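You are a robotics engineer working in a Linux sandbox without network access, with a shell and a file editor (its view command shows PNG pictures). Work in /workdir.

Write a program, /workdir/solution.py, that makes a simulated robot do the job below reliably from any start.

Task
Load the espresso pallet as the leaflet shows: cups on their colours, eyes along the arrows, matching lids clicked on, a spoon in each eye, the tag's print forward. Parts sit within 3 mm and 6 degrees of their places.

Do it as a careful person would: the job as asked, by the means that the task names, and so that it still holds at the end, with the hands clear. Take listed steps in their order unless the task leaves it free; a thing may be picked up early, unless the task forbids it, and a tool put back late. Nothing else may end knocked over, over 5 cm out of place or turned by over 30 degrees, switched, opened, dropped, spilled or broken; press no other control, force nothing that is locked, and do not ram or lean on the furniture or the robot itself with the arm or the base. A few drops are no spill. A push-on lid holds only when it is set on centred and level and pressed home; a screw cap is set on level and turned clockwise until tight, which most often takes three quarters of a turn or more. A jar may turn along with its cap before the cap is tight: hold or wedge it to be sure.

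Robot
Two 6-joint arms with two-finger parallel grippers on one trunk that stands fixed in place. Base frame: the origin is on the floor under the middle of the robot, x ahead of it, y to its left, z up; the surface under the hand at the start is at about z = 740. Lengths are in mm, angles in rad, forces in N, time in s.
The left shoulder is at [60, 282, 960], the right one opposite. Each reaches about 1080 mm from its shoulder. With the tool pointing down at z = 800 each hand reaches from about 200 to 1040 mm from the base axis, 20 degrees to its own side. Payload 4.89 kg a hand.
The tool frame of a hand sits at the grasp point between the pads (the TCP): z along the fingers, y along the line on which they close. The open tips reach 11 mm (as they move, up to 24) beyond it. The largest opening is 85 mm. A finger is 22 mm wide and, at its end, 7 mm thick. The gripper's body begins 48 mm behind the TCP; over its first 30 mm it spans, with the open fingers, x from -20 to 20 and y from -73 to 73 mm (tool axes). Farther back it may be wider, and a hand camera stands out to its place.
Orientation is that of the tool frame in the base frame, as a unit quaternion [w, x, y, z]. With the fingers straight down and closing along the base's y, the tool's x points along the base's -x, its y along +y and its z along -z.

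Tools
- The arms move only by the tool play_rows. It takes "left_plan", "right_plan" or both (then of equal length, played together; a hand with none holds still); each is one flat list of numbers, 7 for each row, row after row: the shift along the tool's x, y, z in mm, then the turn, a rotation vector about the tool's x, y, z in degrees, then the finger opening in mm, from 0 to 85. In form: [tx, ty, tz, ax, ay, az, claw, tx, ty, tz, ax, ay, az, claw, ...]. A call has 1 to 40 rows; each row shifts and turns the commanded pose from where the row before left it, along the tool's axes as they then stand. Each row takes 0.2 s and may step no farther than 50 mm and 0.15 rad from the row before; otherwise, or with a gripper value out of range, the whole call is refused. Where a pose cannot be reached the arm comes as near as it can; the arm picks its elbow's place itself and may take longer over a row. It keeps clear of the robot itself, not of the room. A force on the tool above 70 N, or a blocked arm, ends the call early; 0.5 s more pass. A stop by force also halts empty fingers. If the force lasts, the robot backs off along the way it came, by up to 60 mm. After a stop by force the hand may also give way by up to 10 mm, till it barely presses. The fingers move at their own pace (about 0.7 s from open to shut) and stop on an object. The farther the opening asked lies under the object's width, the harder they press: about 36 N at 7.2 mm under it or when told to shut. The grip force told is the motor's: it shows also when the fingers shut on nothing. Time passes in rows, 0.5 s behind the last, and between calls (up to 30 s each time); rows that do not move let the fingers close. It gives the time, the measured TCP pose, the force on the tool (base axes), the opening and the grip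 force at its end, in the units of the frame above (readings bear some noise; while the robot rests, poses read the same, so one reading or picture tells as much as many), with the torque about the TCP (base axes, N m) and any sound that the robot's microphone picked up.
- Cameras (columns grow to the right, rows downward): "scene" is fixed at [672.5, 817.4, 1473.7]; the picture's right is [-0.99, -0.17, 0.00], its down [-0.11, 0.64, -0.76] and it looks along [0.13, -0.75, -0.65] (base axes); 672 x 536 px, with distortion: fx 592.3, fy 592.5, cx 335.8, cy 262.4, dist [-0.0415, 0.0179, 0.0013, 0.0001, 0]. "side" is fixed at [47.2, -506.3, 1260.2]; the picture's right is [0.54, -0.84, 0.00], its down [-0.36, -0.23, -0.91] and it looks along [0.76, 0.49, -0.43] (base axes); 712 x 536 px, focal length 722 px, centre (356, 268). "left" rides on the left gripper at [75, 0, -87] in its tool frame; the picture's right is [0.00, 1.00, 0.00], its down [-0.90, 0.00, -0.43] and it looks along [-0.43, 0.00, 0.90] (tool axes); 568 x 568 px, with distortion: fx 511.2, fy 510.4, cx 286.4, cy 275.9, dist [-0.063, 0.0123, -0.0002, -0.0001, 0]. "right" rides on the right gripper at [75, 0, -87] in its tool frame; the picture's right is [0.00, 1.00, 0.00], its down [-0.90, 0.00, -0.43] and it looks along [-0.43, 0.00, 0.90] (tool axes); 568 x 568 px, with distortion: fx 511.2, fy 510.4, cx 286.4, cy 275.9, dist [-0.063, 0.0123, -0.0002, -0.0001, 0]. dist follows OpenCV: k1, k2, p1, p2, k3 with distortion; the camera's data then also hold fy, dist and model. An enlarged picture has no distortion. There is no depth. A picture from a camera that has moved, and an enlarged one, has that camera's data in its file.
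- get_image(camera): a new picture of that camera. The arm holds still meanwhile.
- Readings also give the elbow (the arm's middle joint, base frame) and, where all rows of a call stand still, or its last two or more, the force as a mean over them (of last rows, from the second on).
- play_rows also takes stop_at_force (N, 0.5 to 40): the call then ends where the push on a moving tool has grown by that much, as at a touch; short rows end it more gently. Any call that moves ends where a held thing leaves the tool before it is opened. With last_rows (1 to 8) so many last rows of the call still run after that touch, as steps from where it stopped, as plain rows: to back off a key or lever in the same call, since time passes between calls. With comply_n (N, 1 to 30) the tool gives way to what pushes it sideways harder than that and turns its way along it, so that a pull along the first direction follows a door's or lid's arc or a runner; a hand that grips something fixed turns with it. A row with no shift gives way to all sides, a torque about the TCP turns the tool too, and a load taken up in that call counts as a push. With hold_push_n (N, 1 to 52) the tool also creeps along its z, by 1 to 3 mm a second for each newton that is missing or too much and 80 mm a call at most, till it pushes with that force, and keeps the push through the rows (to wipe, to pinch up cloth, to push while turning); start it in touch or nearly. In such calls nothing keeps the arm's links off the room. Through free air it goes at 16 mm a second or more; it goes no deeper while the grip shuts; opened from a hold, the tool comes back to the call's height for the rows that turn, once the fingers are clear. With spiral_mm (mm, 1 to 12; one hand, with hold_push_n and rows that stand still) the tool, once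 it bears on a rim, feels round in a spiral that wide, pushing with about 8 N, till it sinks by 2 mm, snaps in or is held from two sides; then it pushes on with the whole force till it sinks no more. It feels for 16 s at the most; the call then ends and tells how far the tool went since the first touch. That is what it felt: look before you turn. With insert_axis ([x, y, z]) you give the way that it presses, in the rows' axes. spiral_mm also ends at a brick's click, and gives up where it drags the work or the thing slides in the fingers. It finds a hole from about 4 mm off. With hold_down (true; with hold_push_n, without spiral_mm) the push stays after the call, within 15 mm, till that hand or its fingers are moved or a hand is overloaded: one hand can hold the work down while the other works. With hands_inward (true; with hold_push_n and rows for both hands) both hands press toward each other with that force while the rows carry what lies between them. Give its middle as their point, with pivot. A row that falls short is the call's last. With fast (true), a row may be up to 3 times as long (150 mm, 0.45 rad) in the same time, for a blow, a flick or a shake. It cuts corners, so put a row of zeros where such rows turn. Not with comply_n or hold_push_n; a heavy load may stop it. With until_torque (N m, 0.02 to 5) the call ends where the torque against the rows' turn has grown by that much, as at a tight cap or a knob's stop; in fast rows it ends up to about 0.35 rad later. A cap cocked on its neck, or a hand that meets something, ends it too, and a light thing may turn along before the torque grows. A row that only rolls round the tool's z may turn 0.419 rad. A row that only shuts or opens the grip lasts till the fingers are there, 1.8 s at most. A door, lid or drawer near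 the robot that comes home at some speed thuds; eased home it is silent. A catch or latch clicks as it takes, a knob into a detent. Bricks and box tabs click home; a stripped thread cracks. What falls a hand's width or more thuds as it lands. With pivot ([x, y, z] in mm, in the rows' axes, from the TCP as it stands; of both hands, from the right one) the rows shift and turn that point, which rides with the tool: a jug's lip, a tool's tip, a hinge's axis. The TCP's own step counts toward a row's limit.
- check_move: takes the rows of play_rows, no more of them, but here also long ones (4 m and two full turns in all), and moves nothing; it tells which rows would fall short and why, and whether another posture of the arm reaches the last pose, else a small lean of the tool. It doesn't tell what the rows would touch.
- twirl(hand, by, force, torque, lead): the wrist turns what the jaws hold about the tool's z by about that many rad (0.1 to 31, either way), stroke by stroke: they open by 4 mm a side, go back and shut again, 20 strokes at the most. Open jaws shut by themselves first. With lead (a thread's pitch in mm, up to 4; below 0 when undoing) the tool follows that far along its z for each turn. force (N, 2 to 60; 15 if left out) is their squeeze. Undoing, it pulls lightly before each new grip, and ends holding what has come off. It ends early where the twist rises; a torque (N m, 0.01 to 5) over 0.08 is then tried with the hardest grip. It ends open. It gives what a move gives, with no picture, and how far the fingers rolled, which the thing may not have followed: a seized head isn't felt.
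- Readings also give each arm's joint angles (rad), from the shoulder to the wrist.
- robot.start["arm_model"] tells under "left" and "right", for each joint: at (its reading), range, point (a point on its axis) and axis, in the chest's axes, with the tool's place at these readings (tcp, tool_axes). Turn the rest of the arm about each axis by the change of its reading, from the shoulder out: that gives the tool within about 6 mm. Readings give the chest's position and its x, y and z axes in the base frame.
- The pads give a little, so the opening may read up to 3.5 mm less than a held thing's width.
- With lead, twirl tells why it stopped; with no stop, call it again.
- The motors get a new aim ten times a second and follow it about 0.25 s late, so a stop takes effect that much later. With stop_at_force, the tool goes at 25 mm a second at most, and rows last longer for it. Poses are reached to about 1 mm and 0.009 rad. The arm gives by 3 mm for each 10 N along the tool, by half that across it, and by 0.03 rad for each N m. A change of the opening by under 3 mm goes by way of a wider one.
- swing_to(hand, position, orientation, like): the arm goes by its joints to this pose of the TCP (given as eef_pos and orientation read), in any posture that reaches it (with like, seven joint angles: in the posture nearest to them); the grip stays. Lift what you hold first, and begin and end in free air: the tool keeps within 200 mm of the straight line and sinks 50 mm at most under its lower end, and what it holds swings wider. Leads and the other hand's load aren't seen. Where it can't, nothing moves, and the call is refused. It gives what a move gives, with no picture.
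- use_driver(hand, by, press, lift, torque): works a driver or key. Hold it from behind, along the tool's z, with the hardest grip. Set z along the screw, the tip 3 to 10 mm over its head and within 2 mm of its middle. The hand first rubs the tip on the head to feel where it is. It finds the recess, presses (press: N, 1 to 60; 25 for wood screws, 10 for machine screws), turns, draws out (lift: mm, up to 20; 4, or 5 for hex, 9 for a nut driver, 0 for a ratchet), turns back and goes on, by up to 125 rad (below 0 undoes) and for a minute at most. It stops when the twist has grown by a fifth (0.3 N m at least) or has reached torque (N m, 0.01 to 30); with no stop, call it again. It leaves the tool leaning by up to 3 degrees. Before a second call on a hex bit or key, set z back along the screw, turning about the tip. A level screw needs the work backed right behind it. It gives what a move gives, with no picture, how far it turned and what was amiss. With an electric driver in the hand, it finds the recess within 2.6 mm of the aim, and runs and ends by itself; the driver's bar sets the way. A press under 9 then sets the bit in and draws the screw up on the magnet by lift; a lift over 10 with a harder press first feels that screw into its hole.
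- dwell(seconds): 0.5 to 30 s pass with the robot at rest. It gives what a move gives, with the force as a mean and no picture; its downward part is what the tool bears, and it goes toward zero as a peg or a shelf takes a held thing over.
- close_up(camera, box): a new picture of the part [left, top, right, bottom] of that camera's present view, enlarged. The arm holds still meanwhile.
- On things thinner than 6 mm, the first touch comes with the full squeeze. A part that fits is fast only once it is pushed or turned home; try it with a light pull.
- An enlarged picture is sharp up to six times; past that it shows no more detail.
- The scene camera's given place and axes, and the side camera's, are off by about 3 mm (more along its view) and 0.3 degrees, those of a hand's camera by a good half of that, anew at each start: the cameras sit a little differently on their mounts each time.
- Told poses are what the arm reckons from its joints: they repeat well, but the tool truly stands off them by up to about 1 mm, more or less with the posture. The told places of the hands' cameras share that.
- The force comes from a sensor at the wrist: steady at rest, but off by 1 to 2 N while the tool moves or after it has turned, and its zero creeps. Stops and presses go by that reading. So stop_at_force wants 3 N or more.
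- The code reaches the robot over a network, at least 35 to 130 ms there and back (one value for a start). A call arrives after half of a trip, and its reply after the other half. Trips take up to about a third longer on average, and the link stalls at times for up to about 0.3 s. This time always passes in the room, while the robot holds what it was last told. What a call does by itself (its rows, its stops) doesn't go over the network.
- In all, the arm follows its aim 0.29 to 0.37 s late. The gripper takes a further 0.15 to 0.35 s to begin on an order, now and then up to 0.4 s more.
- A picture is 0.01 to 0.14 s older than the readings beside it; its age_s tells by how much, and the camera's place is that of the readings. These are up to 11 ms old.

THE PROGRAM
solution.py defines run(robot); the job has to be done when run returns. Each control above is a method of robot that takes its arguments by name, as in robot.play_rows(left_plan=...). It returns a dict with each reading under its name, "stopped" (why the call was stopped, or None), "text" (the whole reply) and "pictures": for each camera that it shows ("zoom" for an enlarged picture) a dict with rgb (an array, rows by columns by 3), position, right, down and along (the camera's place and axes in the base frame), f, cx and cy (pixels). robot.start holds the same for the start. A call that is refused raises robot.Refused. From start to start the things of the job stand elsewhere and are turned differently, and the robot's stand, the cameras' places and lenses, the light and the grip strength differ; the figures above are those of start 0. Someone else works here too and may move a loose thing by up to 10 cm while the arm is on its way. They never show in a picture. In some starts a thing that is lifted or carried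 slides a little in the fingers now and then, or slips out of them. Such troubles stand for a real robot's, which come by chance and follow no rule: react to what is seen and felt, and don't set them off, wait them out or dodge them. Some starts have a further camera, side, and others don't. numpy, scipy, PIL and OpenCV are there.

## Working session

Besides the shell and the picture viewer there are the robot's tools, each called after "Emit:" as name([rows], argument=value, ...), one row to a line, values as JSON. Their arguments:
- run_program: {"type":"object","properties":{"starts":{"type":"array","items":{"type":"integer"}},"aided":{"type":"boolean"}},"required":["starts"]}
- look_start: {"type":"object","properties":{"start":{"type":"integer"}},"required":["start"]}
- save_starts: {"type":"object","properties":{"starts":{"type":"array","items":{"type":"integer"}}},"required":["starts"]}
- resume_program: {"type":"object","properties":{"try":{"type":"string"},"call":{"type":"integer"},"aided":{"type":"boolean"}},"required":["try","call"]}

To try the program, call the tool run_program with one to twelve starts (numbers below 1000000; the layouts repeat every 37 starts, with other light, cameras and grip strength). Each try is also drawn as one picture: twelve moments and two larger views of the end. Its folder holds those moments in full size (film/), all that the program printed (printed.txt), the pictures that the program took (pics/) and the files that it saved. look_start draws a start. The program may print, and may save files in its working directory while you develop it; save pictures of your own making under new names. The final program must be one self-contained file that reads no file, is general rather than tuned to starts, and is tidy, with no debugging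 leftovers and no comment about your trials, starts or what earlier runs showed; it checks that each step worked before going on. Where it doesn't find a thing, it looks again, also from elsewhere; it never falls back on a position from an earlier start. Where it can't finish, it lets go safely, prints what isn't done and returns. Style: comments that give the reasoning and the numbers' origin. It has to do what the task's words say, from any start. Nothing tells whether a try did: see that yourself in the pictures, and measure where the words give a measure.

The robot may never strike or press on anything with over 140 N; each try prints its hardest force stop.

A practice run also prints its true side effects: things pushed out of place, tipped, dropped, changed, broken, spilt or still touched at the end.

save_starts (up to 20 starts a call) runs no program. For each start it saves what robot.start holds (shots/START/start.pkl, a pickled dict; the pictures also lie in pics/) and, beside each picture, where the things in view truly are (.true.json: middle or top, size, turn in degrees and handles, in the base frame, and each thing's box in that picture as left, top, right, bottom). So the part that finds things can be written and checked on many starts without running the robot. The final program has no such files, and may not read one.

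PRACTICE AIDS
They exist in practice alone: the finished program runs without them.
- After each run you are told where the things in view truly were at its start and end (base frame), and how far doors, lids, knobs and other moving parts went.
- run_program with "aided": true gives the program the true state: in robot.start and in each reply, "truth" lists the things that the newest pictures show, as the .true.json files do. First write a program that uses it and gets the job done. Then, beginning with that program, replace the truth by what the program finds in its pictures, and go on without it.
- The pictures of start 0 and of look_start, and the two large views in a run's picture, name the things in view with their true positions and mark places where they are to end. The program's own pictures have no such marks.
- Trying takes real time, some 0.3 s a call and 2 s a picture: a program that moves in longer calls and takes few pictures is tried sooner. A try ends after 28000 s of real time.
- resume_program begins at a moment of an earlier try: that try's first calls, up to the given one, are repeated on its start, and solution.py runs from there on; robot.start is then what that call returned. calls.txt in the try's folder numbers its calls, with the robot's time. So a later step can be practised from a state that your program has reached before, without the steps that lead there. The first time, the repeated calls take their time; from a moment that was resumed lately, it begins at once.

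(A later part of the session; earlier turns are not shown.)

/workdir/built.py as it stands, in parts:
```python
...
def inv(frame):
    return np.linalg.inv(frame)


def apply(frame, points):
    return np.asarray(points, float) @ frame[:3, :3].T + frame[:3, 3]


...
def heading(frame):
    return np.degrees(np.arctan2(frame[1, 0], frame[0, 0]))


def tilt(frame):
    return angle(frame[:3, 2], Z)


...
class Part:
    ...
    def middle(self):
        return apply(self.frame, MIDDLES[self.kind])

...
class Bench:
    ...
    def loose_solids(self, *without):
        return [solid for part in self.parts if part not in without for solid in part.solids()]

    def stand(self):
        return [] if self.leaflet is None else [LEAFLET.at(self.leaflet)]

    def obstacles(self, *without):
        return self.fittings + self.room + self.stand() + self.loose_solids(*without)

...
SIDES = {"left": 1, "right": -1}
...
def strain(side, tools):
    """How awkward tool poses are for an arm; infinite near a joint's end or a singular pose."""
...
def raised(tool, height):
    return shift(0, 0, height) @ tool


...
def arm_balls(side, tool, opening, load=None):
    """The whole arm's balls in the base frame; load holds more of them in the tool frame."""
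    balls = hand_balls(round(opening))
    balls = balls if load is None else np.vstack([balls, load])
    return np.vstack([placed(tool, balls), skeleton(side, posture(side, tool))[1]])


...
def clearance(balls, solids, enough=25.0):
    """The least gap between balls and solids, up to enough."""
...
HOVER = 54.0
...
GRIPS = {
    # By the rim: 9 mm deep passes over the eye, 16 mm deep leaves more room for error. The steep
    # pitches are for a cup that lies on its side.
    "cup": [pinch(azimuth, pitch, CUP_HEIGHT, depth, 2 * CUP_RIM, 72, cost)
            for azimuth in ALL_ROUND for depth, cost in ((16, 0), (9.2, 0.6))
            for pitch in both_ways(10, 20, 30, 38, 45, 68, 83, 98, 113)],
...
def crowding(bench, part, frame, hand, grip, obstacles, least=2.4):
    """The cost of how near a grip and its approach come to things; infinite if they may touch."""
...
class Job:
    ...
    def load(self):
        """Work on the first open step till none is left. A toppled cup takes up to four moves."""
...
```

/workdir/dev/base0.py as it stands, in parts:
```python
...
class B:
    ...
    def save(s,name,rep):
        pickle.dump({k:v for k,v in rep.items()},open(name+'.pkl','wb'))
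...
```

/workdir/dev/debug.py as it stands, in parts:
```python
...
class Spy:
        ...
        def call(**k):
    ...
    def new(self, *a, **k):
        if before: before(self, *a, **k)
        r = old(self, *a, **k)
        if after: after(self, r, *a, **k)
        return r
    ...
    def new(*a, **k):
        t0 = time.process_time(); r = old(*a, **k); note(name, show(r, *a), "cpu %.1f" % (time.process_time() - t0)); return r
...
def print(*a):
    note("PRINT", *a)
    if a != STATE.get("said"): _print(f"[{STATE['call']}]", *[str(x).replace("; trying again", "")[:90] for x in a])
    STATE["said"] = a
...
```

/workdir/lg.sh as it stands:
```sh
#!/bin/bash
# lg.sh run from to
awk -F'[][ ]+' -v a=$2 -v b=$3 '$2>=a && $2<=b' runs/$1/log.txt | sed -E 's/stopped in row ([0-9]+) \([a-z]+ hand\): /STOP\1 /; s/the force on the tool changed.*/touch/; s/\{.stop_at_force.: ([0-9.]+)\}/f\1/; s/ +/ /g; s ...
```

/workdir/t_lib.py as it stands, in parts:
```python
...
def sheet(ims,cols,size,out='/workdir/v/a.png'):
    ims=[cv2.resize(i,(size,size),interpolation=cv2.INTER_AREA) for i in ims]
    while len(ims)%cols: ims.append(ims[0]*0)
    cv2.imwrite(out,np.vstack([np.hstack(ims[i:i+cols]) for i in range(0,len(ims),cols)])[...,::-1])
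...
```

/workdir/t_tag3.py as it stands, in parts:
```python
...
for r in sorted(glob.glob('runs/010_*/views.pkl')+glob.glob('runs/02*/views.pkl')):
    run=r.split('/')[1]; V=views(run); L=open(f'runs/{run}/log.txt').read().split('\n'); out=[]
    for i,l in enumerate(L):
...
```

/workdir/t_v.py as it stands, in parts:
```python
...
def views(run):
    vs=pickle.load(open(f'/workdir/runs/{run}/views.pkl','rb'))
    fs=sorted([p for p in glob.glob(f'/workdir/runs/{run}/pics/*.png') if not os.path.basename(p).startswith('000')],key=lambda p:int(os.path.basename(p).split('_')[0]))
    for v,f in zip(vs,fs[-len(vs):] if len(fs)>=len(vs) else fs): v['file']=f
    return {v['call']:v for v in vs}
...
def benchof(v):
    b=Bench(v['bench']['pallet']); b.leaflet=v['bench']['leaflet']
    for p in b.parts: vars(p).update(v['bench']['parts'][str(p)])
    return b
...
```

```bash
cd /workdir && export OMP_NUM_THREADS=1 OPENBLAS_NUM_THREADS=1 && cat > t_125.py <<'E'
from t_v import *
import collections
def state(run,call):
    s=[s for s in pickle.load(open(f'runs/{run}/states.pkl','rb')) if s['call']<=call][-1]
    return benchof(dict(bench=s))
if __name__=='__main__':
  b=state('024_start125',33)
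  for p in b.parts: print(p, p.frame[:3,3], heading(p.frame).round(), tilt(p.frame).round())
  p=b.cups['orange']; print(p.frame)
  for hand,side in SIDES.items():
    n=0
    for g in GRIPS['cup']:
        t=p.frame@g.tool
        s=max(strain(side,t),strain(side,raised(t,HOVER)))
        if np.isfinite(s):
            n+=1
            balls=arm_balls(side,t,g.opening)
            print(hand,round(float(s),1),round(180-tilt(t)),crowding(b,p,p.frame,hand,g,b.obstacles(p)), [round(clearance(balls,x),1) for x in (b.floors,b.stand(),b.loose_solids(p))])
E
python t_125.py | head -70
python - <<'E'
from PIL import Image
ims=[Image.open(f'/workdir/runs/024_start125/pics/{n}.png').convert('RGB') for n in ('000_scene','032_left','040_left')]
W=sum(i.width for i in ims); o=Image.new('RGB',(W,568)); x=0
for i in ims: o.paste(i,(x,0)); x+=i.width
o.save('/workdir/v/a.png')
E
```

```text
blue cup [873.06 160.84 768.  ] 90.0 0.0
orange cup [982.16 374.91 760.39] 75.0 84.0
red cup [720.57 428.17 748.  ] 0.0 0.0
yellow cup [821.47 297.04 748.  ] 0.0 0.0
blue lid [ 649.64 -266.11  740.  ] 0.0 0.0
orange lid [864.75 -38.52 748.  ] -0.0 0.0
red lid [ 869.64 -231.56  745.92] 0.0 11.0
yellow lid [641.63  94.09 745.48] 0.0 11.0
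blue spoon [715.8  -13.99 752.  ] -0.0 0.0
red spoon [715.77 -63.99 752.  ] -0.0 0.0
orange spoon [ 715.74 -113.99  752.  ] -0.0 0.0
yellow spoon [ 715.72 -163.99  752.  ] -0.0 0.0
tag [700.99 336.02 748.  ] -0.0 0.0
[[  0.24  -0.01   0.97 982.16]
 [  0.9    0.37  -0.21 374.91]
 [ -0.36   0.93   0.1  760.39]
 [  0.     0.     0.     1.  ]]
left 2.4 46 inf [np.float64(-7.5), np.float64(-1.2), 25.0]
left 2.5 46 inf [np.float64(-6.8), np.float64(-1.1), 25.0]
left 1.3 36 inf [np.float64(1.0), np.float64(-5.4), 25.0]
left 1.3 36 inf [np.float64(1.9), np.float64(-5.5), 25.0]
left 1.0 29 inf [np.float64(11.3), np.float64(-8.2), 25.0]
left 1.0 29 inf [np.float64(12.1), np.float64(-9.2), 25.0]
left 1.0 30 inf [np.float64(9.5), np.float64(-13.9), 25.0]
left 1.0 30 inf [np.float64(10.3), np.float64(-14.3), 25.0]
left 1.3 37 inf [np.float64(-0.5), np.float64(-12.9), np.float64(22.1)]
left 1.3 37 inf [np.float64(0.3), np.float64(-13.8), np.float64(22.9)]
left 2.1 48 inf [np.float64(-8.7), np.float64(-12.4), np.float64(-10.9)]
left 2.1 48 inf [np.float64(-8.0), np.float64(-13.4), np.float64(-10.3)]
left 2.2 46 inf [np.float64(-7.5), np.float64(-1.2), 25.0]
left 2.3 46 inf [np.float64(-6.8), np.float64(-1.1), 25.0]
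left 1.1 36 inf [np.float64(1.0), np.float64(-5.4), 25.0]
left 1.1 36 inf [np.float64(1.9), np.float64(-5.5), 25.0]
left 0.7 29 inf [np.float64(11.3), np.float64(-8.2), 25.0]
left 0.7 29 inf [np.float64(12.1), np.float64(-9.2), 25.0]
left 0.7 30 inf [np.float64(9.5), np.float64(-13.9), 25.0]
left 0.7 30 inf [np.float64(10.3), np.float64(-14.3), 25.0]
left 1.1 37 inf [np.float64(-0.5), np.float64(-12.9), np.float64(22.1)]
left 1.1 37 inf [np.float64(0.3), np.float64(-13.8), np.float64(22.9)]
left 1.9 48 inf [np.float64(-8.7), np.float64(-12.4), np.float64(-10.9)]
left 1.9 48 inf [np.float64(-8.0), np.float64(-13.4), np.float64(-10.3)]
```

View /workdir/v/a.png

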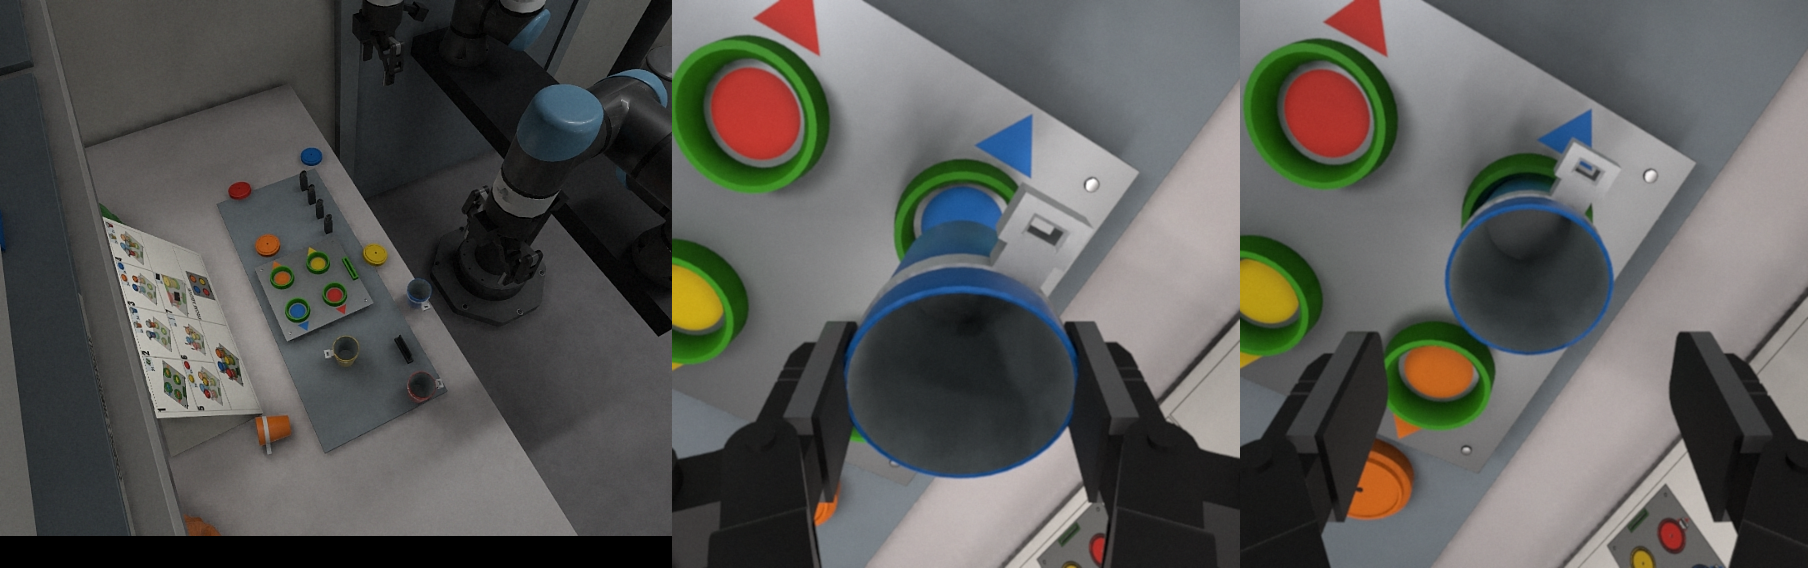

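```bash
cd /workdir && for s in 115 117 118 122 123 124 126 127; do echo "== $s"; grep -E '^\[[0-9]+\]' runs/024_start$s/printed.txt | cut -c1-110 | awk '{k=$0; sub(/^\[[0-9]+\] /,"",k); if(k!=p) print; p=k}' | head -24; done
```

```text
== 115
[70] orange lid: the fingers met something
[73] orange lid: it lies otherwise than it seemed
[81] orange lid: FORCED DROP row 10
[119] orange lid: it doesn't go over the rim
[265] orange lid: the hand fell short of its pose
[294] orange lid: it doesn't go over the rim
[440] FAILED the orange lid can't be brought to its place
[485] red lid: it lies otherwise than it seemed
[493] red lid: FORCED DROP row 3
[522] yellow lid: FORCED DROP row 9
[595] yellow lid: it is no longer where it was
[692] yellow lid: it isn't to be seen
[1200] yellow lid: the hand fell short of its pose
[1297] yellow lid: it isn't to be seen
[1374] yellow lid: the hand fell short of its pose
[1416] yellow lid: no grip leads to its place
[1416] FAILED the yellow lid can't be brought to its place
[1485] orange spoon: FORCED DROP row 5
[1572] tag: stopped in row 10 (left hand): the held thing left the tool; the commanded pose is no
== 117
[58] blue lid: FORCED DROP row 0
[90] orange lid: FORCED DROP row 2
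[171] yellow lid: FORCED DROP row 10
[176] yellow lid: it lies otherwise than it seemed
[177] yellow lid: no grip leads to its place
[178] FAILED the yellow lid can't be brought to its place
[250] orange spoon: FORCED DROP row 10
[259] orange spoon: no grip leads to its place
[259] FAILED the orange spoon can't be brought to its place
== 118
[55] blue lid: FORCED DROP row 6
[58] blue lid: no grip leads to its place
[58] FAILED the blue lid can't be brought to its place
[88] red cup: FORCED DROP row 6
[121] red cup: it isn't to be seen
[371] red cup: the hand fell short of its pose
[374] red cup: it isn't to be seen
[409] red cup: the hand fell short of its pose
[411] red cup: it isn't to be seen
[475] FAILED the red cup can't be brought to its place
[501] yellow lid: FORCED DROP row 1
[610] tag: no grip leads to its place
[610] FAILED the tag can't be brought to its place
== 122
[89] orange lid: FORCED DROP row 2
[121] red cup: FORCED DROP row 0
[217] red cup: it isn't to be seen
[447] red cup: the hand fell short of its pose
[542] red cup: it isn't to be seen
[884] red cup: the hand fell short of its pose
[1056] red cup: it isn't to be seen
[1276] red cup: the hand fell short of its pose
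[1373] red cup: it isn't to be seen
[1373] FAILED the red cup can't be brought to its place
[1379] yellow cup: it lies otherwise than it seemed
[1389] yellow cup: FORCED DROP row 11
[1487] yellow cup: no grip leads to its place
[1487] FAILED the yellow cup can't be brought to its place
== 123
[40] orange cup: FORCED DROP row 6
[48] orange cup: it lies otherwise than it seemed
[60] orange cup: it met something on its way down
[138] FAILED the orange cup can't be brought to its place
[207] red lid: FORCED DROP row 11
[210] red lid: no grip leads to its place
[210] FAILED the red lid can't be brought to its place
[237] blue spoon: FORCED DROP row 24
[257] blue spoon: it isn't held out as it seemed
[378] tag: FORCED DROP row 1
[422] tag: it is no longer where it was
== 124
[110] yellow cup: FORCED DROP row 6
[137] red lid: FORCED DROP row 0
[257] yellow spoon: FORCED DROP row 8
[270] tag: FORCED DROP row 5
[412] FAILED the tag can't be brought to its place
== 126
[55] blue lid: FORCED DROP row 17
[86] blue lid: it is no longer where it was
[342] blue lid: it lies otherwise than it seemed
[343] blue lid: no grip leads to its place
[343] FAILED the blue lid can't be brought to its place
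[373] red cup: FORCED DROP row 7
[444] red lid: FORCED DROP row 7
[447] red lid: no grip leads to its place
[447] FAILED the red lid can't be brought to its place
[494] red spoon: FORCED DROP row 1
== 127
[24] blue cup: FORCED DROP row 14
[104] red cup: it lies otherwise than it seemed
[207] red spoon: FORCED DROP row 20
[218] red spoon: it is no longer where it was
[318] red spoon: it slipped out as it was lifted
[322] red spoon: it is no longer where it was
[372] red spoon: it doesn't go into its slot
[398] FAILED the red spoon can't be brought to its place
[458] tag: FORCED DROP row 5
[466] tag: it lies otherwise than it seemed
```

```bash
cd /workdir && cat > t_pic.py <<'E'
# t_pic.py RUN:call[,call..] ... : sheet of the views taken at or after these calls
from t_v import *
ims=[]
for arg in sys.argv[1:]:
    run,calls=arg.split(':'); V=views(run)
    for c in calls.split(','):
        k=min(x for x in V if x>=int(c)); im=np.array(Image.open(V[k]['file']).convert('RGB'))
        im=cv2.resize(((im/255)**.8*255).astype(np.uint8),(400,400),interpolation=cv2.INTER_AREA)
        cv2.putText(im,f"{run[-3:]}:{k}",(5,20),0,.6,(255,255,0),2); ims.append(im)
sheet(ims,min(4,len(ims)),400)
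E
f() { ./lg.sh $1 $2 $3 | grep -v '^\[[ 0-9.]*\] [lr] ' | grep -v lowered | awk '{k=$0; sub(/^\[[^]]*\] /,"",k); if(k!=p) print; p=k}'; }; f 024_start115 60 135; python t_pic.py 024_start115:82,86,100,119 024_start117:172,176,177,259 024_start118:57,89,92,100
```

```text
[66 138.5] track blue lid True [871.4 59.1 821.4] h134.5 T0.2 share 0.95 | err [0.4 0.1 -0.6] yaw 2.5 trueT 0 misfit [1.8 0.2]
[66 138.5] INSPECT blue lid [0.2 0.2] ok
[66 138.5] LOAD orange lid
[66 138.5] PLAN orange lid right final [872. -30.6 822. ] h91.0 T0.0 lean 5/8 cost 0
[68 143.1] track orange lid True [767. -334.3 745.4] h-0.1 T10.4 share 0.56 | err [0. -0.5 0.3] yaw -150.1 trueT 10 misfit 
[70 147.0] PRINT orange lid: the fingers met something; trying again
[71 148.3] PLAN orange lid right final [872. -30.6 822. ] h91.0 T0.0 lean 5/8 cost 0
[73 149.7] track orange lid True [735.3 -388.6 740. ] h0.0 T0.0 share 1.00 | err [-0.7 -0.6 0. ] yaw -136.0 trueT 0 misfit 
[73 149.7] PRINT orange lid: it lies otherwise than it seemed; trying again
[74 152.5] PLAN orange lid right final [872. -30.6 822. ] h46.0 T0.0 lean 8/8 cost 0
[76 155.9] track orange lid True [735.7 -388.3 740. ] h0.0 T0.0 share 1.00 | err [-0.3 -0.3 0. ] yaw -136.0 trueT 0 misfit 
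[81 166.8] PRINT orange lid: FORCED DROP row 10; trying again
[84 171.4] searched; missing []
[84 171.4] PLAN orange lid right final [872. -30.6 822. ] h1.0 T0.0 lean 8/8 cost 0
[86 176.4] track orange lid True [876.2 -141.5 748. ] h-0.0 T0.0 share 0.62 | err [1.2 0.5 0. ] yaw -170.0 trueT 180 misfit 
[92 186.2] hold orange lid moved [0.7 0.1 -6.1] [2.3 0.8 -0.3] share 0.70 | err [0.3 0.4 3.9] yaw -170.1 trueT 178
[92 186.2] goal orange lid shift [-0.7 0.6 0. ] turn 0.0 | err [0.4 -1. 0. ] yaw -0.0 trueT 0
[119 216.9] PRINT orange lid: it doesn't go over the rim; trying again
[121 219.6] hold orange lid moved [0.1 0.1 -0.1] [-0. 0.5 0. ] share 0.70 | err [0.3 -0.4 3.7] yaw -170.0 trueT 180
[121 219.6] goal orange lid shift [0.2 0.5 0. ] turn 0.0 | err [0.4 -1.1 0. ] yaw -0.0 trueT 0
```

View /workdir/v/a.png

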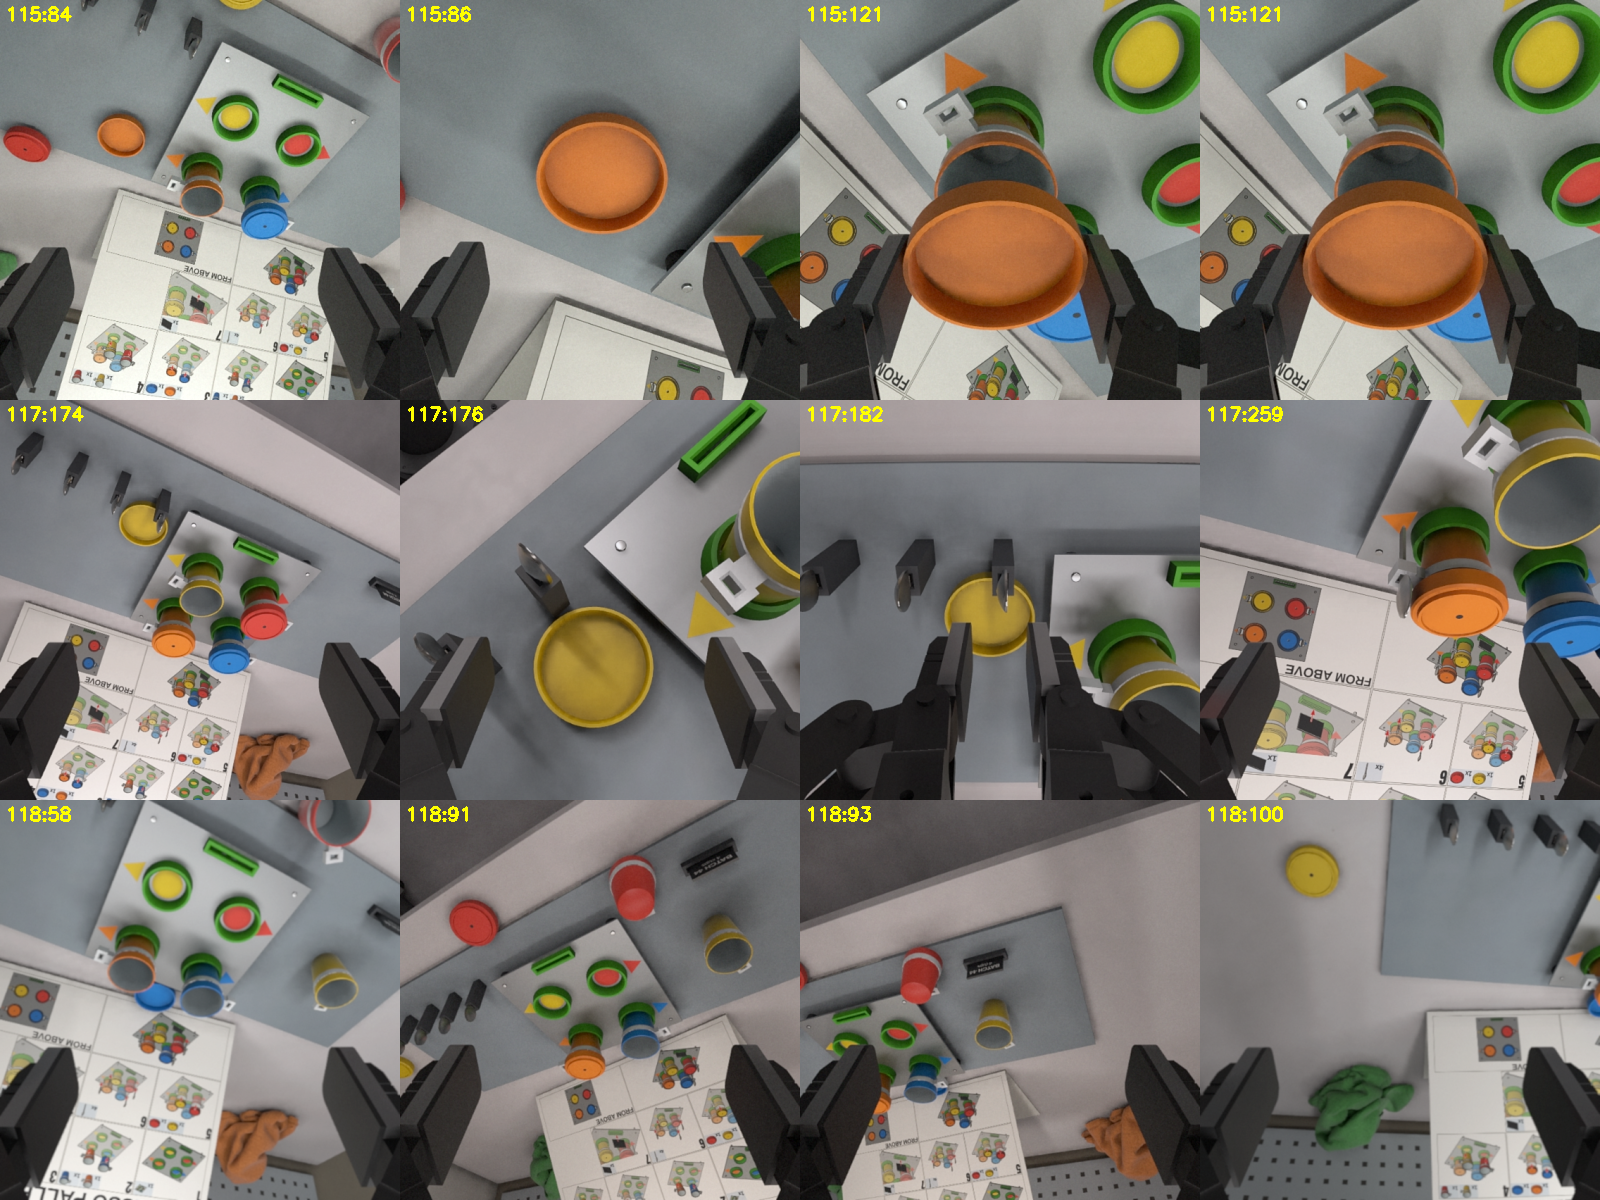

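```bash
cd /workdir && cat > f.sh <<'E'
#!/bin/bash
./lg.sh $1 $2 $3 | grep -v '^\[[ 0-9.]*\] [lr] ' | grep -v 'lowered\|camera_mount' | awk '{k=$0; sub(/^\[[^]]*\] /,"",k); if(k!=p) print; p=k}'
E
chmod +x f.sh; ./lg.sh 024_start115 66 72 | cut -c1-140; ./f.sh 024_start117 250 259; ./f.sh 024_start123 40 72; ./f.sh 024_start124 270 330 | cut -c1-120; python t_pic.py 024_start115:524,595 024_start122:1391,1486 024_start123:46,54,61,210 024_start124:273,300 024_start126:57,342,447 024_start127:218,360,372
```

```text
[66 138.5] track blue lid True [871.4 59.1 821.4] h134.5 T0.2 share 0.95 | err [0.4 0.1 -0.6] yaw 2.5 trueT 0 misfit [1.8 0.2]
[66 138.5] INSPECT blue lid [0.2 0.2] ok
[66 138.5] LOAD orange lid
[66 138.5] PLAN orange lid right final [872. -30.6 822. ] h91.0 T0.0 lean 5/8 cost 0
[67 143.1] r 15 c76.0 -> [763.3 -338.3 821. ] Tq [32. -1. 5.] w 76.0 F [-0.6 -2.7 2.2] 
[68 143.1] track orange lid True [767. -334.3 745.4] h-0.1 T10.4 share 0.56 | err [0. -0.5 0.3] yaw -150.1 trueT 10 misfit 
[69 144.3] r 1 c76.0 -> [767.1 -337. 807.5] Tq [39. 3. 7.] w 75.6 F [-0.3 -3.2 2.6] 
[70 147.0] r 11 c76.0 f6 -> [766.5 -337.6 771.7] Tq [-5. 2. 0.] w 76.0 F [0.2 0.5 1.4] STOP10 touch
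[70 147.0] lowered: off [-0.1 -0.2 4.7] lag before [-0.9 -0.1 0.3]
[70 147.0] PRINT orange lid: the fingers met something; trying again
[71 148.3] r 3 c76.0 -> [766.6 -337.8 811.5] Tq [-6. 1. -2.] w 75.6 F [0.1 0.5 -0.9] 
[71 148.3] PLAN orange lid right final [872. -30.6 822. ] h91.0 T0.0 lean 5/8 cost 0
[72 149.7] r 2 c76.0 -> [765.4 -338.1 820.9] Tq [5. 2. -1.] w 75.6 F [0.2 -0.3 -1. ] 
[250 531.2] PRINT orange spoon: FORCED DROP row 10; trying again
[253 535.7] spot_fallen orange spoon 0.31 [783. 45.9 771.7] h50.5 T83.9 | err [-50.2 -85.9 -33.6] yaw -128.5 trueT 0 cpu 13.5
[255 552.9] refind_fallen orange spoon 0.14 [777.9 47.6 775.8] h-174.8 T93.9 | err [-50.7 -84.2 -35.6] yaw 6.2 trueT 0 cpu 0.6
[255 552.9] track orange spoon False None share 0.68 misfit 
[257 557.2] spot_fallen orange spoon 0.27 [883.7 -102. 766.6] h94.1 T85.8 | err [-1.5 -31.9 -39.8] yaw 95.1 trueT 0 cpu 14.8
[259 575.8] see_eye True [921.2 -28.1 768.8] h-90.0 T0.0 | err [1.2 0.9 0.8] yaw 0.0 trueT 0 cpu 0.2
[259 575.8] track orange spoon True [921.2 -65.9 774.9] h-0.3 T0.2 share 0.85 | err [1.2 1. 0.9] yaw 0.7 trueT 0 misfit [3.6 0.2]
[259 575.8] PRINT orange spoon: no grip leads to its place; trying again
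[259 575.8] PRINT FAILED the orange spoon can't be brought to its place
[40 88.9] PRINT orange cup: FORCED DROP row 6; trying again
[44 96.6] searched; missing []
[46 101.9] track orange cup True [918.9 157.9 765.3] h149.5 T67.4 eye share 1.00 | err [-8.3 0.5 14.8] yaw 116.5 trueT 68 misfit 
[46 101.9] PLAN orange cup left stop [798. 164.7 765.4] h-0.5 T67.4 lean 21/21 cost 0
[48 105.8] track orange cup True [919. 158.5 765.3] h176.6 T67.0 eye share 0.99 | err [-7.1 -1.8 16.4] yaw 143.6 trueT 68 misfit 
[48 105.8] PRINT orange cup: it lies otherwise than it seemed; trying again
[49 107.6] PLAN orange cup left stop [783.5 167.7 765.3] h56.6 T67.0 lean 15/15 cost 0
[51 109.1] track orange cup True [919. 158. 765.4] h176.4 T67.2 eye share 0.98 | err [-7.1 -2.3 16.4] yaw 143.4 trueT 68 misfit 
[57 121.5] hold orange cup moved [-0.3 0.1 -0.3] [0.1 1.2 -0.2] share 0.91 | err [2.5 6.4 17. ] yaw 143.2 trueT 68
[57 121.5] goal orange cup shift [0. 0. 0.] turn -0.0 
[60 125.3] PRINT orange cup: it met something on its way down; trying again
[63 128.1] hold orange cup moved [-0. 0. 0.] [-0. -0. 0.] share 0.91 | err [2.1 6.8 16.2] yaw 144.7 trueT 66
[63 128.1] goal orange cup shift [0. 0. 0.] turn -0.0 
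[66 132.0] PRINT orange cup: it met something on its way down; trying again
[69 136.0] hold orange cup moved [-0.1 0. 0. ] [-0.1 -0.3 0.2] share 0.95 | err [5.2 4.6 16.4] yaw 145.0 trueT 67
[69 136.0] goal orange cup shift [0. 0. 0.] turn -0.0 
[72 139.7] PRINT orange cup: it met something on its way down; trying again
[270 503.6] PRINT tag: FORCED DROP row 5; trying again
[274 509.4] spot_fallen tag 0.26 [702.7 36.6 739. ] h177.0 T14.0 | err [-4.4 -142.7 -9.5] yaw -22.0 trueT 180 cpu 7.3
[276 521.2] track tag False None share 0.00 misfit 
[278 523.9] spot_fallen tag 0.14 [679.8 72.1 770.9] h-117.1 T91.2 | err [-5.2 -106.9 4.5] yaw 43.9 trueT 180 cpu 7.2
[280 536.7] spot_fallen tag 0.25 [583.1 -97.6 745.1] h173.2 T5.1 | err [-121.2 -274.6 -3. ] yaw -25.8 trueT 180 cpu 7.2
[282 547.5] spot_fallen tag 0.16 [676.9 -44.7 751.2] h168.1 T85.6 | err [-26.7 -204.7 -13.4] yaw -30.9 trueT 180 cpu 6.5
[284 556.6] spot_fallen tag 0.72 [697.4 182.6 759.2] h18.6 T1.6 | err [-5.1 4.7 11.1] yaw 179.6 trueT 180 cpu 6.3
[286 566.0] refind_fallen tag 0.76 [702.4 178.2 748. ] h19.1 T4.8 | err [0.8 0.5 -0.1] yaw -179.9 trueT 180 cpu 0.2
[286 566.0] track tag True [705.3 178.9 783.8] h19.1 T175.2 share 0.95 | err [0.8 0.5 -0.1] yaw -179.9 trueT 180 misfit 
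[286 566.0] plan_floor_grip ('left', array([0., 0., 0.]), array([0., 1., 0.]), 50, 0, 180, 0) cpu 0.0
[288 569.2] refind_fallen tag 0.61 [703.7 178.3 783.8] h18.8 T178.7 | err [0.3 0.2 -0.2] yaw 179.8 trueT 180 cpu 0.2
[288 569.2] track tag True [703.7 178.3 783.8] h18.8 T178.7 share 0.51 | err [0.3 0.2 -0.2] yaw 179.8 trueT 180 misfit 
[294 578.5] hold tag moved [0.2 0. -0.2] [0.2 0.6 -0.2] share 1.00 | err [1.2 0.7 -0.7] yaw 179.9 trueT 179
[294 578.5] plan_meeting None cpu 0.0
[299 587.5] HANDED None w 84.8
[301 590.4] spot_fallen tag 0.83 [813.5 249.6 749.7] h19.1 T1.8 | err [0.1 0.5 1.7] yaw -179.9 trueT 180 cpu 6.0
[303 601.0] refind_fallen tag 0.70 [813.8 248.5 748.8] h19.5 T4.2 | err [1.1 -0.3 0.7] yaw -179.5 trueT 180 cpu 0.2
[303 601.0] track tag True [816.4 248.9 784.7] h19.5 T175.8 share 0.69 | err [1.1 -0.3 0.7] yaw -179.5 trueT 180 misfit 
[303 601.0] plan_floor_grip ('left', array([0., 0., 0.]), array([0., 1., 0.]), 50, 0, 180, 0) cpu 0.0
[305 605.0] refind_fallen tag 0.81 [815.4 249.6 783.7] h18.7 T178.7 | err [1. 0.5 -0.3] yaw 179.7 trueT 180 cpu 0.2
[305 605.0] track tag True [815.4 249.6 783.7] h18.7 T178.7 share 0.53 | err [1. 0.5 -0.3] yaw 179.7 trueT 180 misfit 
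[311 614.4] hold tag moved [-0.8 0.1 -0.6] [-0. 3.6 -0.3] share 1.00 | err [1.9 0.8 -0.2] yaw 179.9 trueT 180
[311 614.4] plan_meeting None cpu 0.0
[316 622.6] HANDED None w 84.8
[318 625.8] spot_fallen tag 0.84 [811.9 249.1 749.6] h19.1 T1.9 | err [-0.5 -0. 1.6] yaw -179.9 trueT 180 cpu 6.5
[320 636.6] refind_fallen tag 0.72 [812.5 247.7 748.8] h19.5 T4.2 | err [0.8 -1.1 0.7] yaw -179.5 trueT 180 cpu 0.2
[320 636.6] track tag True [815.1 248.1 784.7] h19.5 T175.8 share 0.69 | err [0.8 -1.1 0.7] yaw -179.5 trueT 180 misfit 
[320 636.6] plan_floor_grip ('left', array([0., 0., 0.]), array([0., 1., 0.]), 50, 0, 180, 0) cpu 0.0
[322 640.8] refind_fallen tag 0.81 [813.9 249.1 783.7] h18.7 T178.7 | err [0.5 -0.1 -0.3] yaw 179.7 trueT 180 cpu 0.2
[322 640.8] track tag True [813.9 249.1 783.7] h18.7 T178.7 share 0.53 | err [0.5 -0.1 -0.3] yaw 179.7 trueT 180 misfit 
[328 650.2] hold tag moved [-0.9 0. -0.3] [-0.4 3.6 -0. ] share 1.00 | err [1.7 0.1 0.2] yaw 179.8 trueT 180
[328 650.2] plan_meeting None cpu 0.0
```

View /workdir/v/a.png

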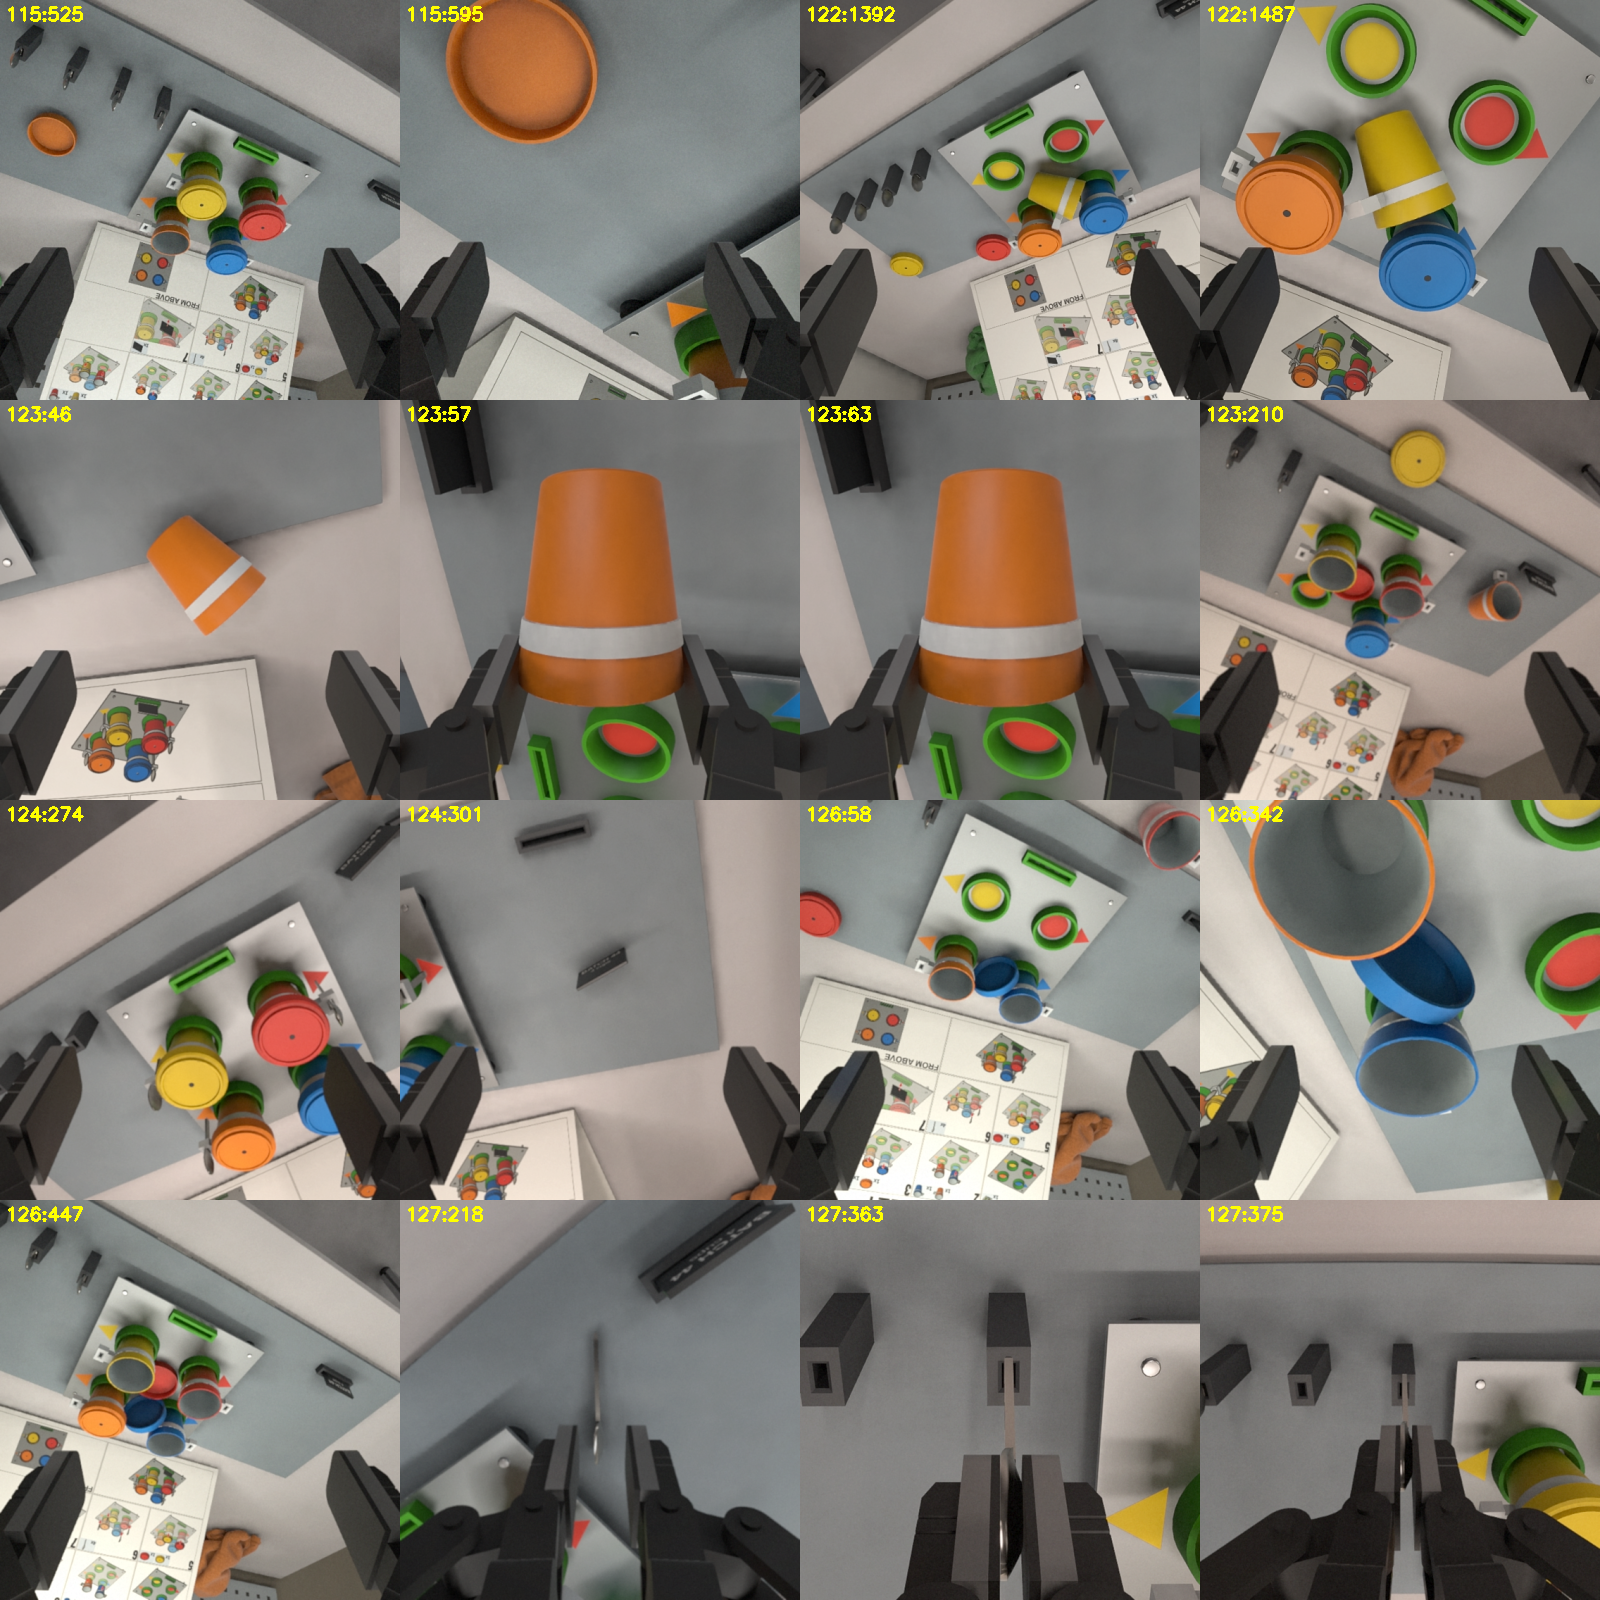

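```bash
cd /workdir && export OMP_NUM_THREADS=1 OPENBLAS_NUM_THREADS=1; for r in runs/*; do [ -f $r/log.txt ] && grep -H "PRINT.*\(held thing left\|slipped out\)" $r/log.txt | sed -E 's/runs\///; s/\/log.txt//; s/PRINT //; s/; the commanded.*//; s/the held thing left the tool/LEFT/' | cut -c1-100; done; cat > t_why.py <<'E'
from t_125 import *
def why(b,p,top=6):
    out=[]
    print(p,'at',apply(inv(b.pallet),p.middle()),'tilt',tilt(p.frame).round(),'pallet',b.pallet[:2,3],'leaflet',(inv(b.pallet)@b.leaflet)[:2,3])
    for hand,side in SIDES.items():
        for g in GRIPS[p.kind]:
            t=p.frame@g.tool
            s=max(strain(side,t),strain(side,raised(t,HOVER)))
            if np.isfinite(s):
                balls=np.vstack([arm_balls(side,t,g.opening)+(0,0,h,0) for h in (0,20,HOVER)]+[arm_balls(side,t,g.width)])
                c=[round(float(clearance(balls,x)),1) for x in (b.floors,b.stand(),b.fittings,b.loose_solids(p))]
                out.append((min(c[0]*3,*c[1:]),hand,round(float(s),1),round(180-tilt(t)),round(heading(t)),c))
    print(len(out))
    for o in sorted(out,key=lambda o:-o[0])[:top]: print('  ',o)
if __name__=='__main__':
  for run,call,name in (('024_start118',58,'blue lid'),('024_start117',177,'yellow lid'),('024_start122',1487,'yellow cup'),('024_start126',447,'red lid')):
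    b=state(run,call); why(b,[p for p in b.parts if str(p)==name][0],3)
E
python t_why.py
```

```text
009_start2:[162 327.6] blue spoon: stopped in row 1 (left hand): LEFT
009_start22:[189 356.4] orange spoon: stopped in row 10 (right hand): LEFT
010_start45:[ 23  53.1] blue cup: stopped in row 3 (left hand): LEFT
010_start54:[192 358.7] red spoon: it slipped out as it was lifted
010_start54:[220 406.2] orange spoon: stopped in row 10 (right hand): LEFT
016_start48:[ 11 500.6] FAILED stopped in row 3 (left hand): LEFT
017_start48:[  8 511.6] stopped in row 3 (left hand): LEFT
018_start48:[  6 505.8] 0 0 stopped in row 2 (left hand): LEFT
018_start48:[ 13 515.1] 0 2.5 stopped in row 3 (left hand): LEFT
018_start48:[ 74 600.7] -9 0 stopped in row 3 (left hand): LEFT
020_start78:[ 24  55.0] blue cup: stopped in row 8 (left hand): LEFT
020_start78:[ 52 111.8] orange cup: stopped in row 10 (left hand): LEFT
020_start89:[239 446.7] yellow spoon: stopped in row 10 (right hand): LEFT
020_start94:[ 73 169.4] blue lid: stopped in row 3 (right hand): LEFT
021_start102:[183 404.0] orange lid: stopped in row 10 (right hand): LEFT
021_start102:[684 1148.7] red spoon: stopped in row 20 (left hand): LEFT
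021_start102:[762 1317.0] yellow spoon: it slipped out as it was lifted; trying again
021_start102:[803 1387.7] yellow spoon: stopped in row 12 (right hand): LEFT
023_start120:[155 310.4] yellow cup: stopped in row 12 (left hand): LEFT
023_start120:[167 335.2] yellow cup: stopped in row 2 (left hand): LEFT
024_start115:[1572 3174.1] tag: stopped in row 10 (left hand): LEFT
024_start127:[318 914.9] red spoon: it slipped out as it was lifted; trying again
blue lid at [150.83  18.24 -15.39] tilt 11.0 pallet [814.9 -35.4] leaflet [174.28 -47.39]
46
   (-5.4, 'right', 1.4, 21, 30, [3.7, -5.4, 17.6, -1.5])
   (-7.1, 'right', 1.4, 21, 30, [3.0, -7.1, 17.3, -1.3])
   (-12.2, 'right', 1.0, 30, 43, [2.9, -12.2, 6.4, -11.4])
yellow lid at [ -55.82 -138.99  -13.  ] tilt 0.0 pallet [864.23  14.28] leaflet [169.99 -45.76]
632
   (0.3, 'right', 0.1, 8, -75, [3.5, 25.0, 0.3, 0.6])
   (0.3, 'right', 0.1, 8, 105, [3.5, 25.0, 0.3, 0.6])
   (-0.0, 'right', 1.7, 40, -45, [1.2, 25.0, 0.1, -0.0])
yellow cup at [15.84  3.25 29.3 ] tilt 67.0 pallet [815.27  14.86] leaflet [186.89 -52.32]
188
   (0.7, 'left', 0.3, 17, -129, [23.8, 25.0, 14.5, 0.7])
   (0.7, 'left', 0.4, 17, 51, [23.8, 25.0, 14.5, 0.7])
   (0.7, 'right', 0.3, 17, -129, [23.8, 25.0, 14.5, 0.7])
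red lid at [ 1.44 -2.73 10.56] tilt 7.0 pallet [815.41 -35.41] leaflet [188.66  -0.51]
708
   (-4.0, 'right', 0.1, 9, -179, [3.2, 25.0, -3.4, -4.0])
   (-4.0, 'right', 0.3, 9, 1, [3.2, 25.0, -3.4, -4.0])
   (-4.1, 'right', 0.6, 15, -178, [3.1, 25.0, -4.1, -3.6])
```

```bash
cd /workdir && ./f.sh 024_start127 300 352 | cut -c1-135 | tail -22; ./lg.sh 024_start127 352 362 | cut -c1-135
```

```text
[311 899.0] plan_floor_grip ('left', array([0., 0., 29.]), array([1., 0., 0.]), 6, 0, -12, 0) cpu 0.1
[313 904.8] refind_fallen red spoon 0.32 [702. 274.8 751.5] h-83.6 T83.2 | err [-0.1 -1. 0.7] yaw 131.4 trueT 83 cpu 0.6
[313 904.8] track red spoon True [702. 274.8 751.5] h-83.6 T83.2 share 0.07 | err [-0.1 -1. 0.7] yaw 131.4 trueT 83 misfit 
[318 914.9] PRINT red spoon: it slipped out as it was lifted; trying again
[320 917.6] plan_floor_grip ('left', array([0., 0., 29.]), array([1., 0., 0.]), 6, 0, 12, 15) cpu 0.1
[322 920.1] refind_fallen red spoon 0.20 [710.4 275.1 738.5] h-141.4 T85.4 | err [8.3 -9.1 -13.7] yaw 87.6 trueT 83 cpu 0.8
[322 920.1] track red spoon False None share 0.50 misfit 
[322 920.1] PRINT red spoon: it is no longer where it was; trying again
[325 925.6] spot_fallen red spoon 0.40 [698.4 283.8 755.6] h-164.6 T84.9 | err [-3.3 -0.2 3.7] yaw 64.4 trueT 83 cpu 15.7
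[327 945.3] refind_fallen red spoon 0.48 [701.6 284.4 750.6] h-137.3 T82.5 | err [-0.7 0.1 0.2] yaw 91.7 trueT 83 cpu 0.6
[327 945.3] track red spoon True [701.6 284.4 750.6] h-137.3 T82.5 share 0.34 | err [-0.7 0.1 0.2] yaw 91.7 trueT 83 misfit 
[327 945.3] plan_floor_grip ('left', array([0., 0., 29.]), array([1., 0., 0.]), 6, 0, -12, 0) cpu 0.1
[329 952.4] refind_fallen red spoon 0.33 [703. 282.6 749.7] h-63.8 T79.5 | err [0.6 -1.3 1.1] yaw 165.2 trueT 83 cpu 0.7
[329 952.4] track red spoon True [703. 282.6 749.7] h-63.8 T79.5 share 0.00 | err [0.6 -1.3 1.1] yaw 165.2 trueT 83 misfit 
[335 961.8] hold red spoon moved [0.2 0. 0.8] [-0.1 -0.7 0.2] share 0.98 | err [0.1 -0.6 -0.7] yaw -179.7 trueT 84
[335 961.8] plan_meeting [676.9 28.7 902.3] h120.1 T140.7 cpu 0.0
[339 972.2] see_offered share 0.74 moved [1.9 -0.8 0.2] h178.9 T2.1 | err [1.3 -1.8 -0.9] yaw -1.2 trueT 45 cpu 0.1
[346 982.4] HANDED red spoon w 5.3
[349 990.7] hold red spoon moved [-0. 0.1 -0. ] [0.3 0. 0. ] share 0.80 | err [2.8 0.6 0.7] yaw -0.2 trueT 7
[349 990.7] goal red spoon shift [1.3 -0.8 0.2] turn 0.2 
[351 992.1] hold red spoon moved [-0. 0.2 -0. ] [0. 0. 0.] share 0.76 | err [3.4 0.5 1.2] yaw -0.2 trueT 7
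[351 992.1] goal red spoon shift [1.6 -0.8 0.6] turn 0.4 
[352 993.2] r 1 c0.0 -> [715.8 -15.3 872.8] Tq [-53. -5. 1.] w 5.0 F [-0.1 3.9 -0.5] 
[353 994.1] r 1 c0.0 -> [715. -15.7 873. ] Tq [-41. -3. 1.] w 5.0 F [0. 3. 0.] 
[354 995.1] r 1 c0.0 -> [716. -15.2 871.9] Tq [-48. 13. 0.] w 5.0 F [1.2 3.6 0. ] 
[355 997.5] r 8 c0.0 f7 -> [715.9 -15.3 869.8] Tq [6. -16. 0.] w 5.0 F [-0.7 -0.4 0.7] STOP8 touch
[355 997.5] lowered: off [0.2 0.2 5.2] lag before [-0.8 -0.2 -1.6]
[356 998.6] r 2 c0.0 -> [715.5 -16.2 875.7] Tq [7. -9. 1.] w 5.0 F [-0.7 -0.5 0.3] 
[357 998.6] hold red spoon moved [-0. -0. -0.] [0.1 0. 0. ] share 0.74 | err [2.6 -0.1 0.9] yaw -0.1 trueT 6
[357 998.6] goal red spoon shift [1.2 -0.9 0.5] turn 0.3 
[358 999.8] r 1 c0.0 -> [715.5 -15.1 872.2] Tq [1. -9. 2.] w 5.0 F [-0.6 -0.1 0.7] 
[359 1000.8] r 1 c0.0 -> [716. -15.7 873.1] Tq [2. -15. 2.] w 5.0 F [-1.1 -0.1 0.5] 
[360 1001.7] r 1 c0.0 -> [714.5 -15.8 871.7] Tq [-3. -13. 1.] w 5.0 F [-0.9 0.1 0.1] 
[361 1004.0] r 8 c0.0 f7 -> [715.8 -15.4 869.8] Tq [5. -7. -1.] w 5.0 F [-0.5 0.4 1.3] STOP8 touch
[361 1004.0] lowered: off [0.4 0.2 5.3] lag before [-1.1 -0.6 -0.4]
[362 1005.1] r 2 c0.0 -> [715.6 -15.4 875.6] Tq [1. 0. -1.] w 5.0 F [0.1 0. 0. ] 
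```

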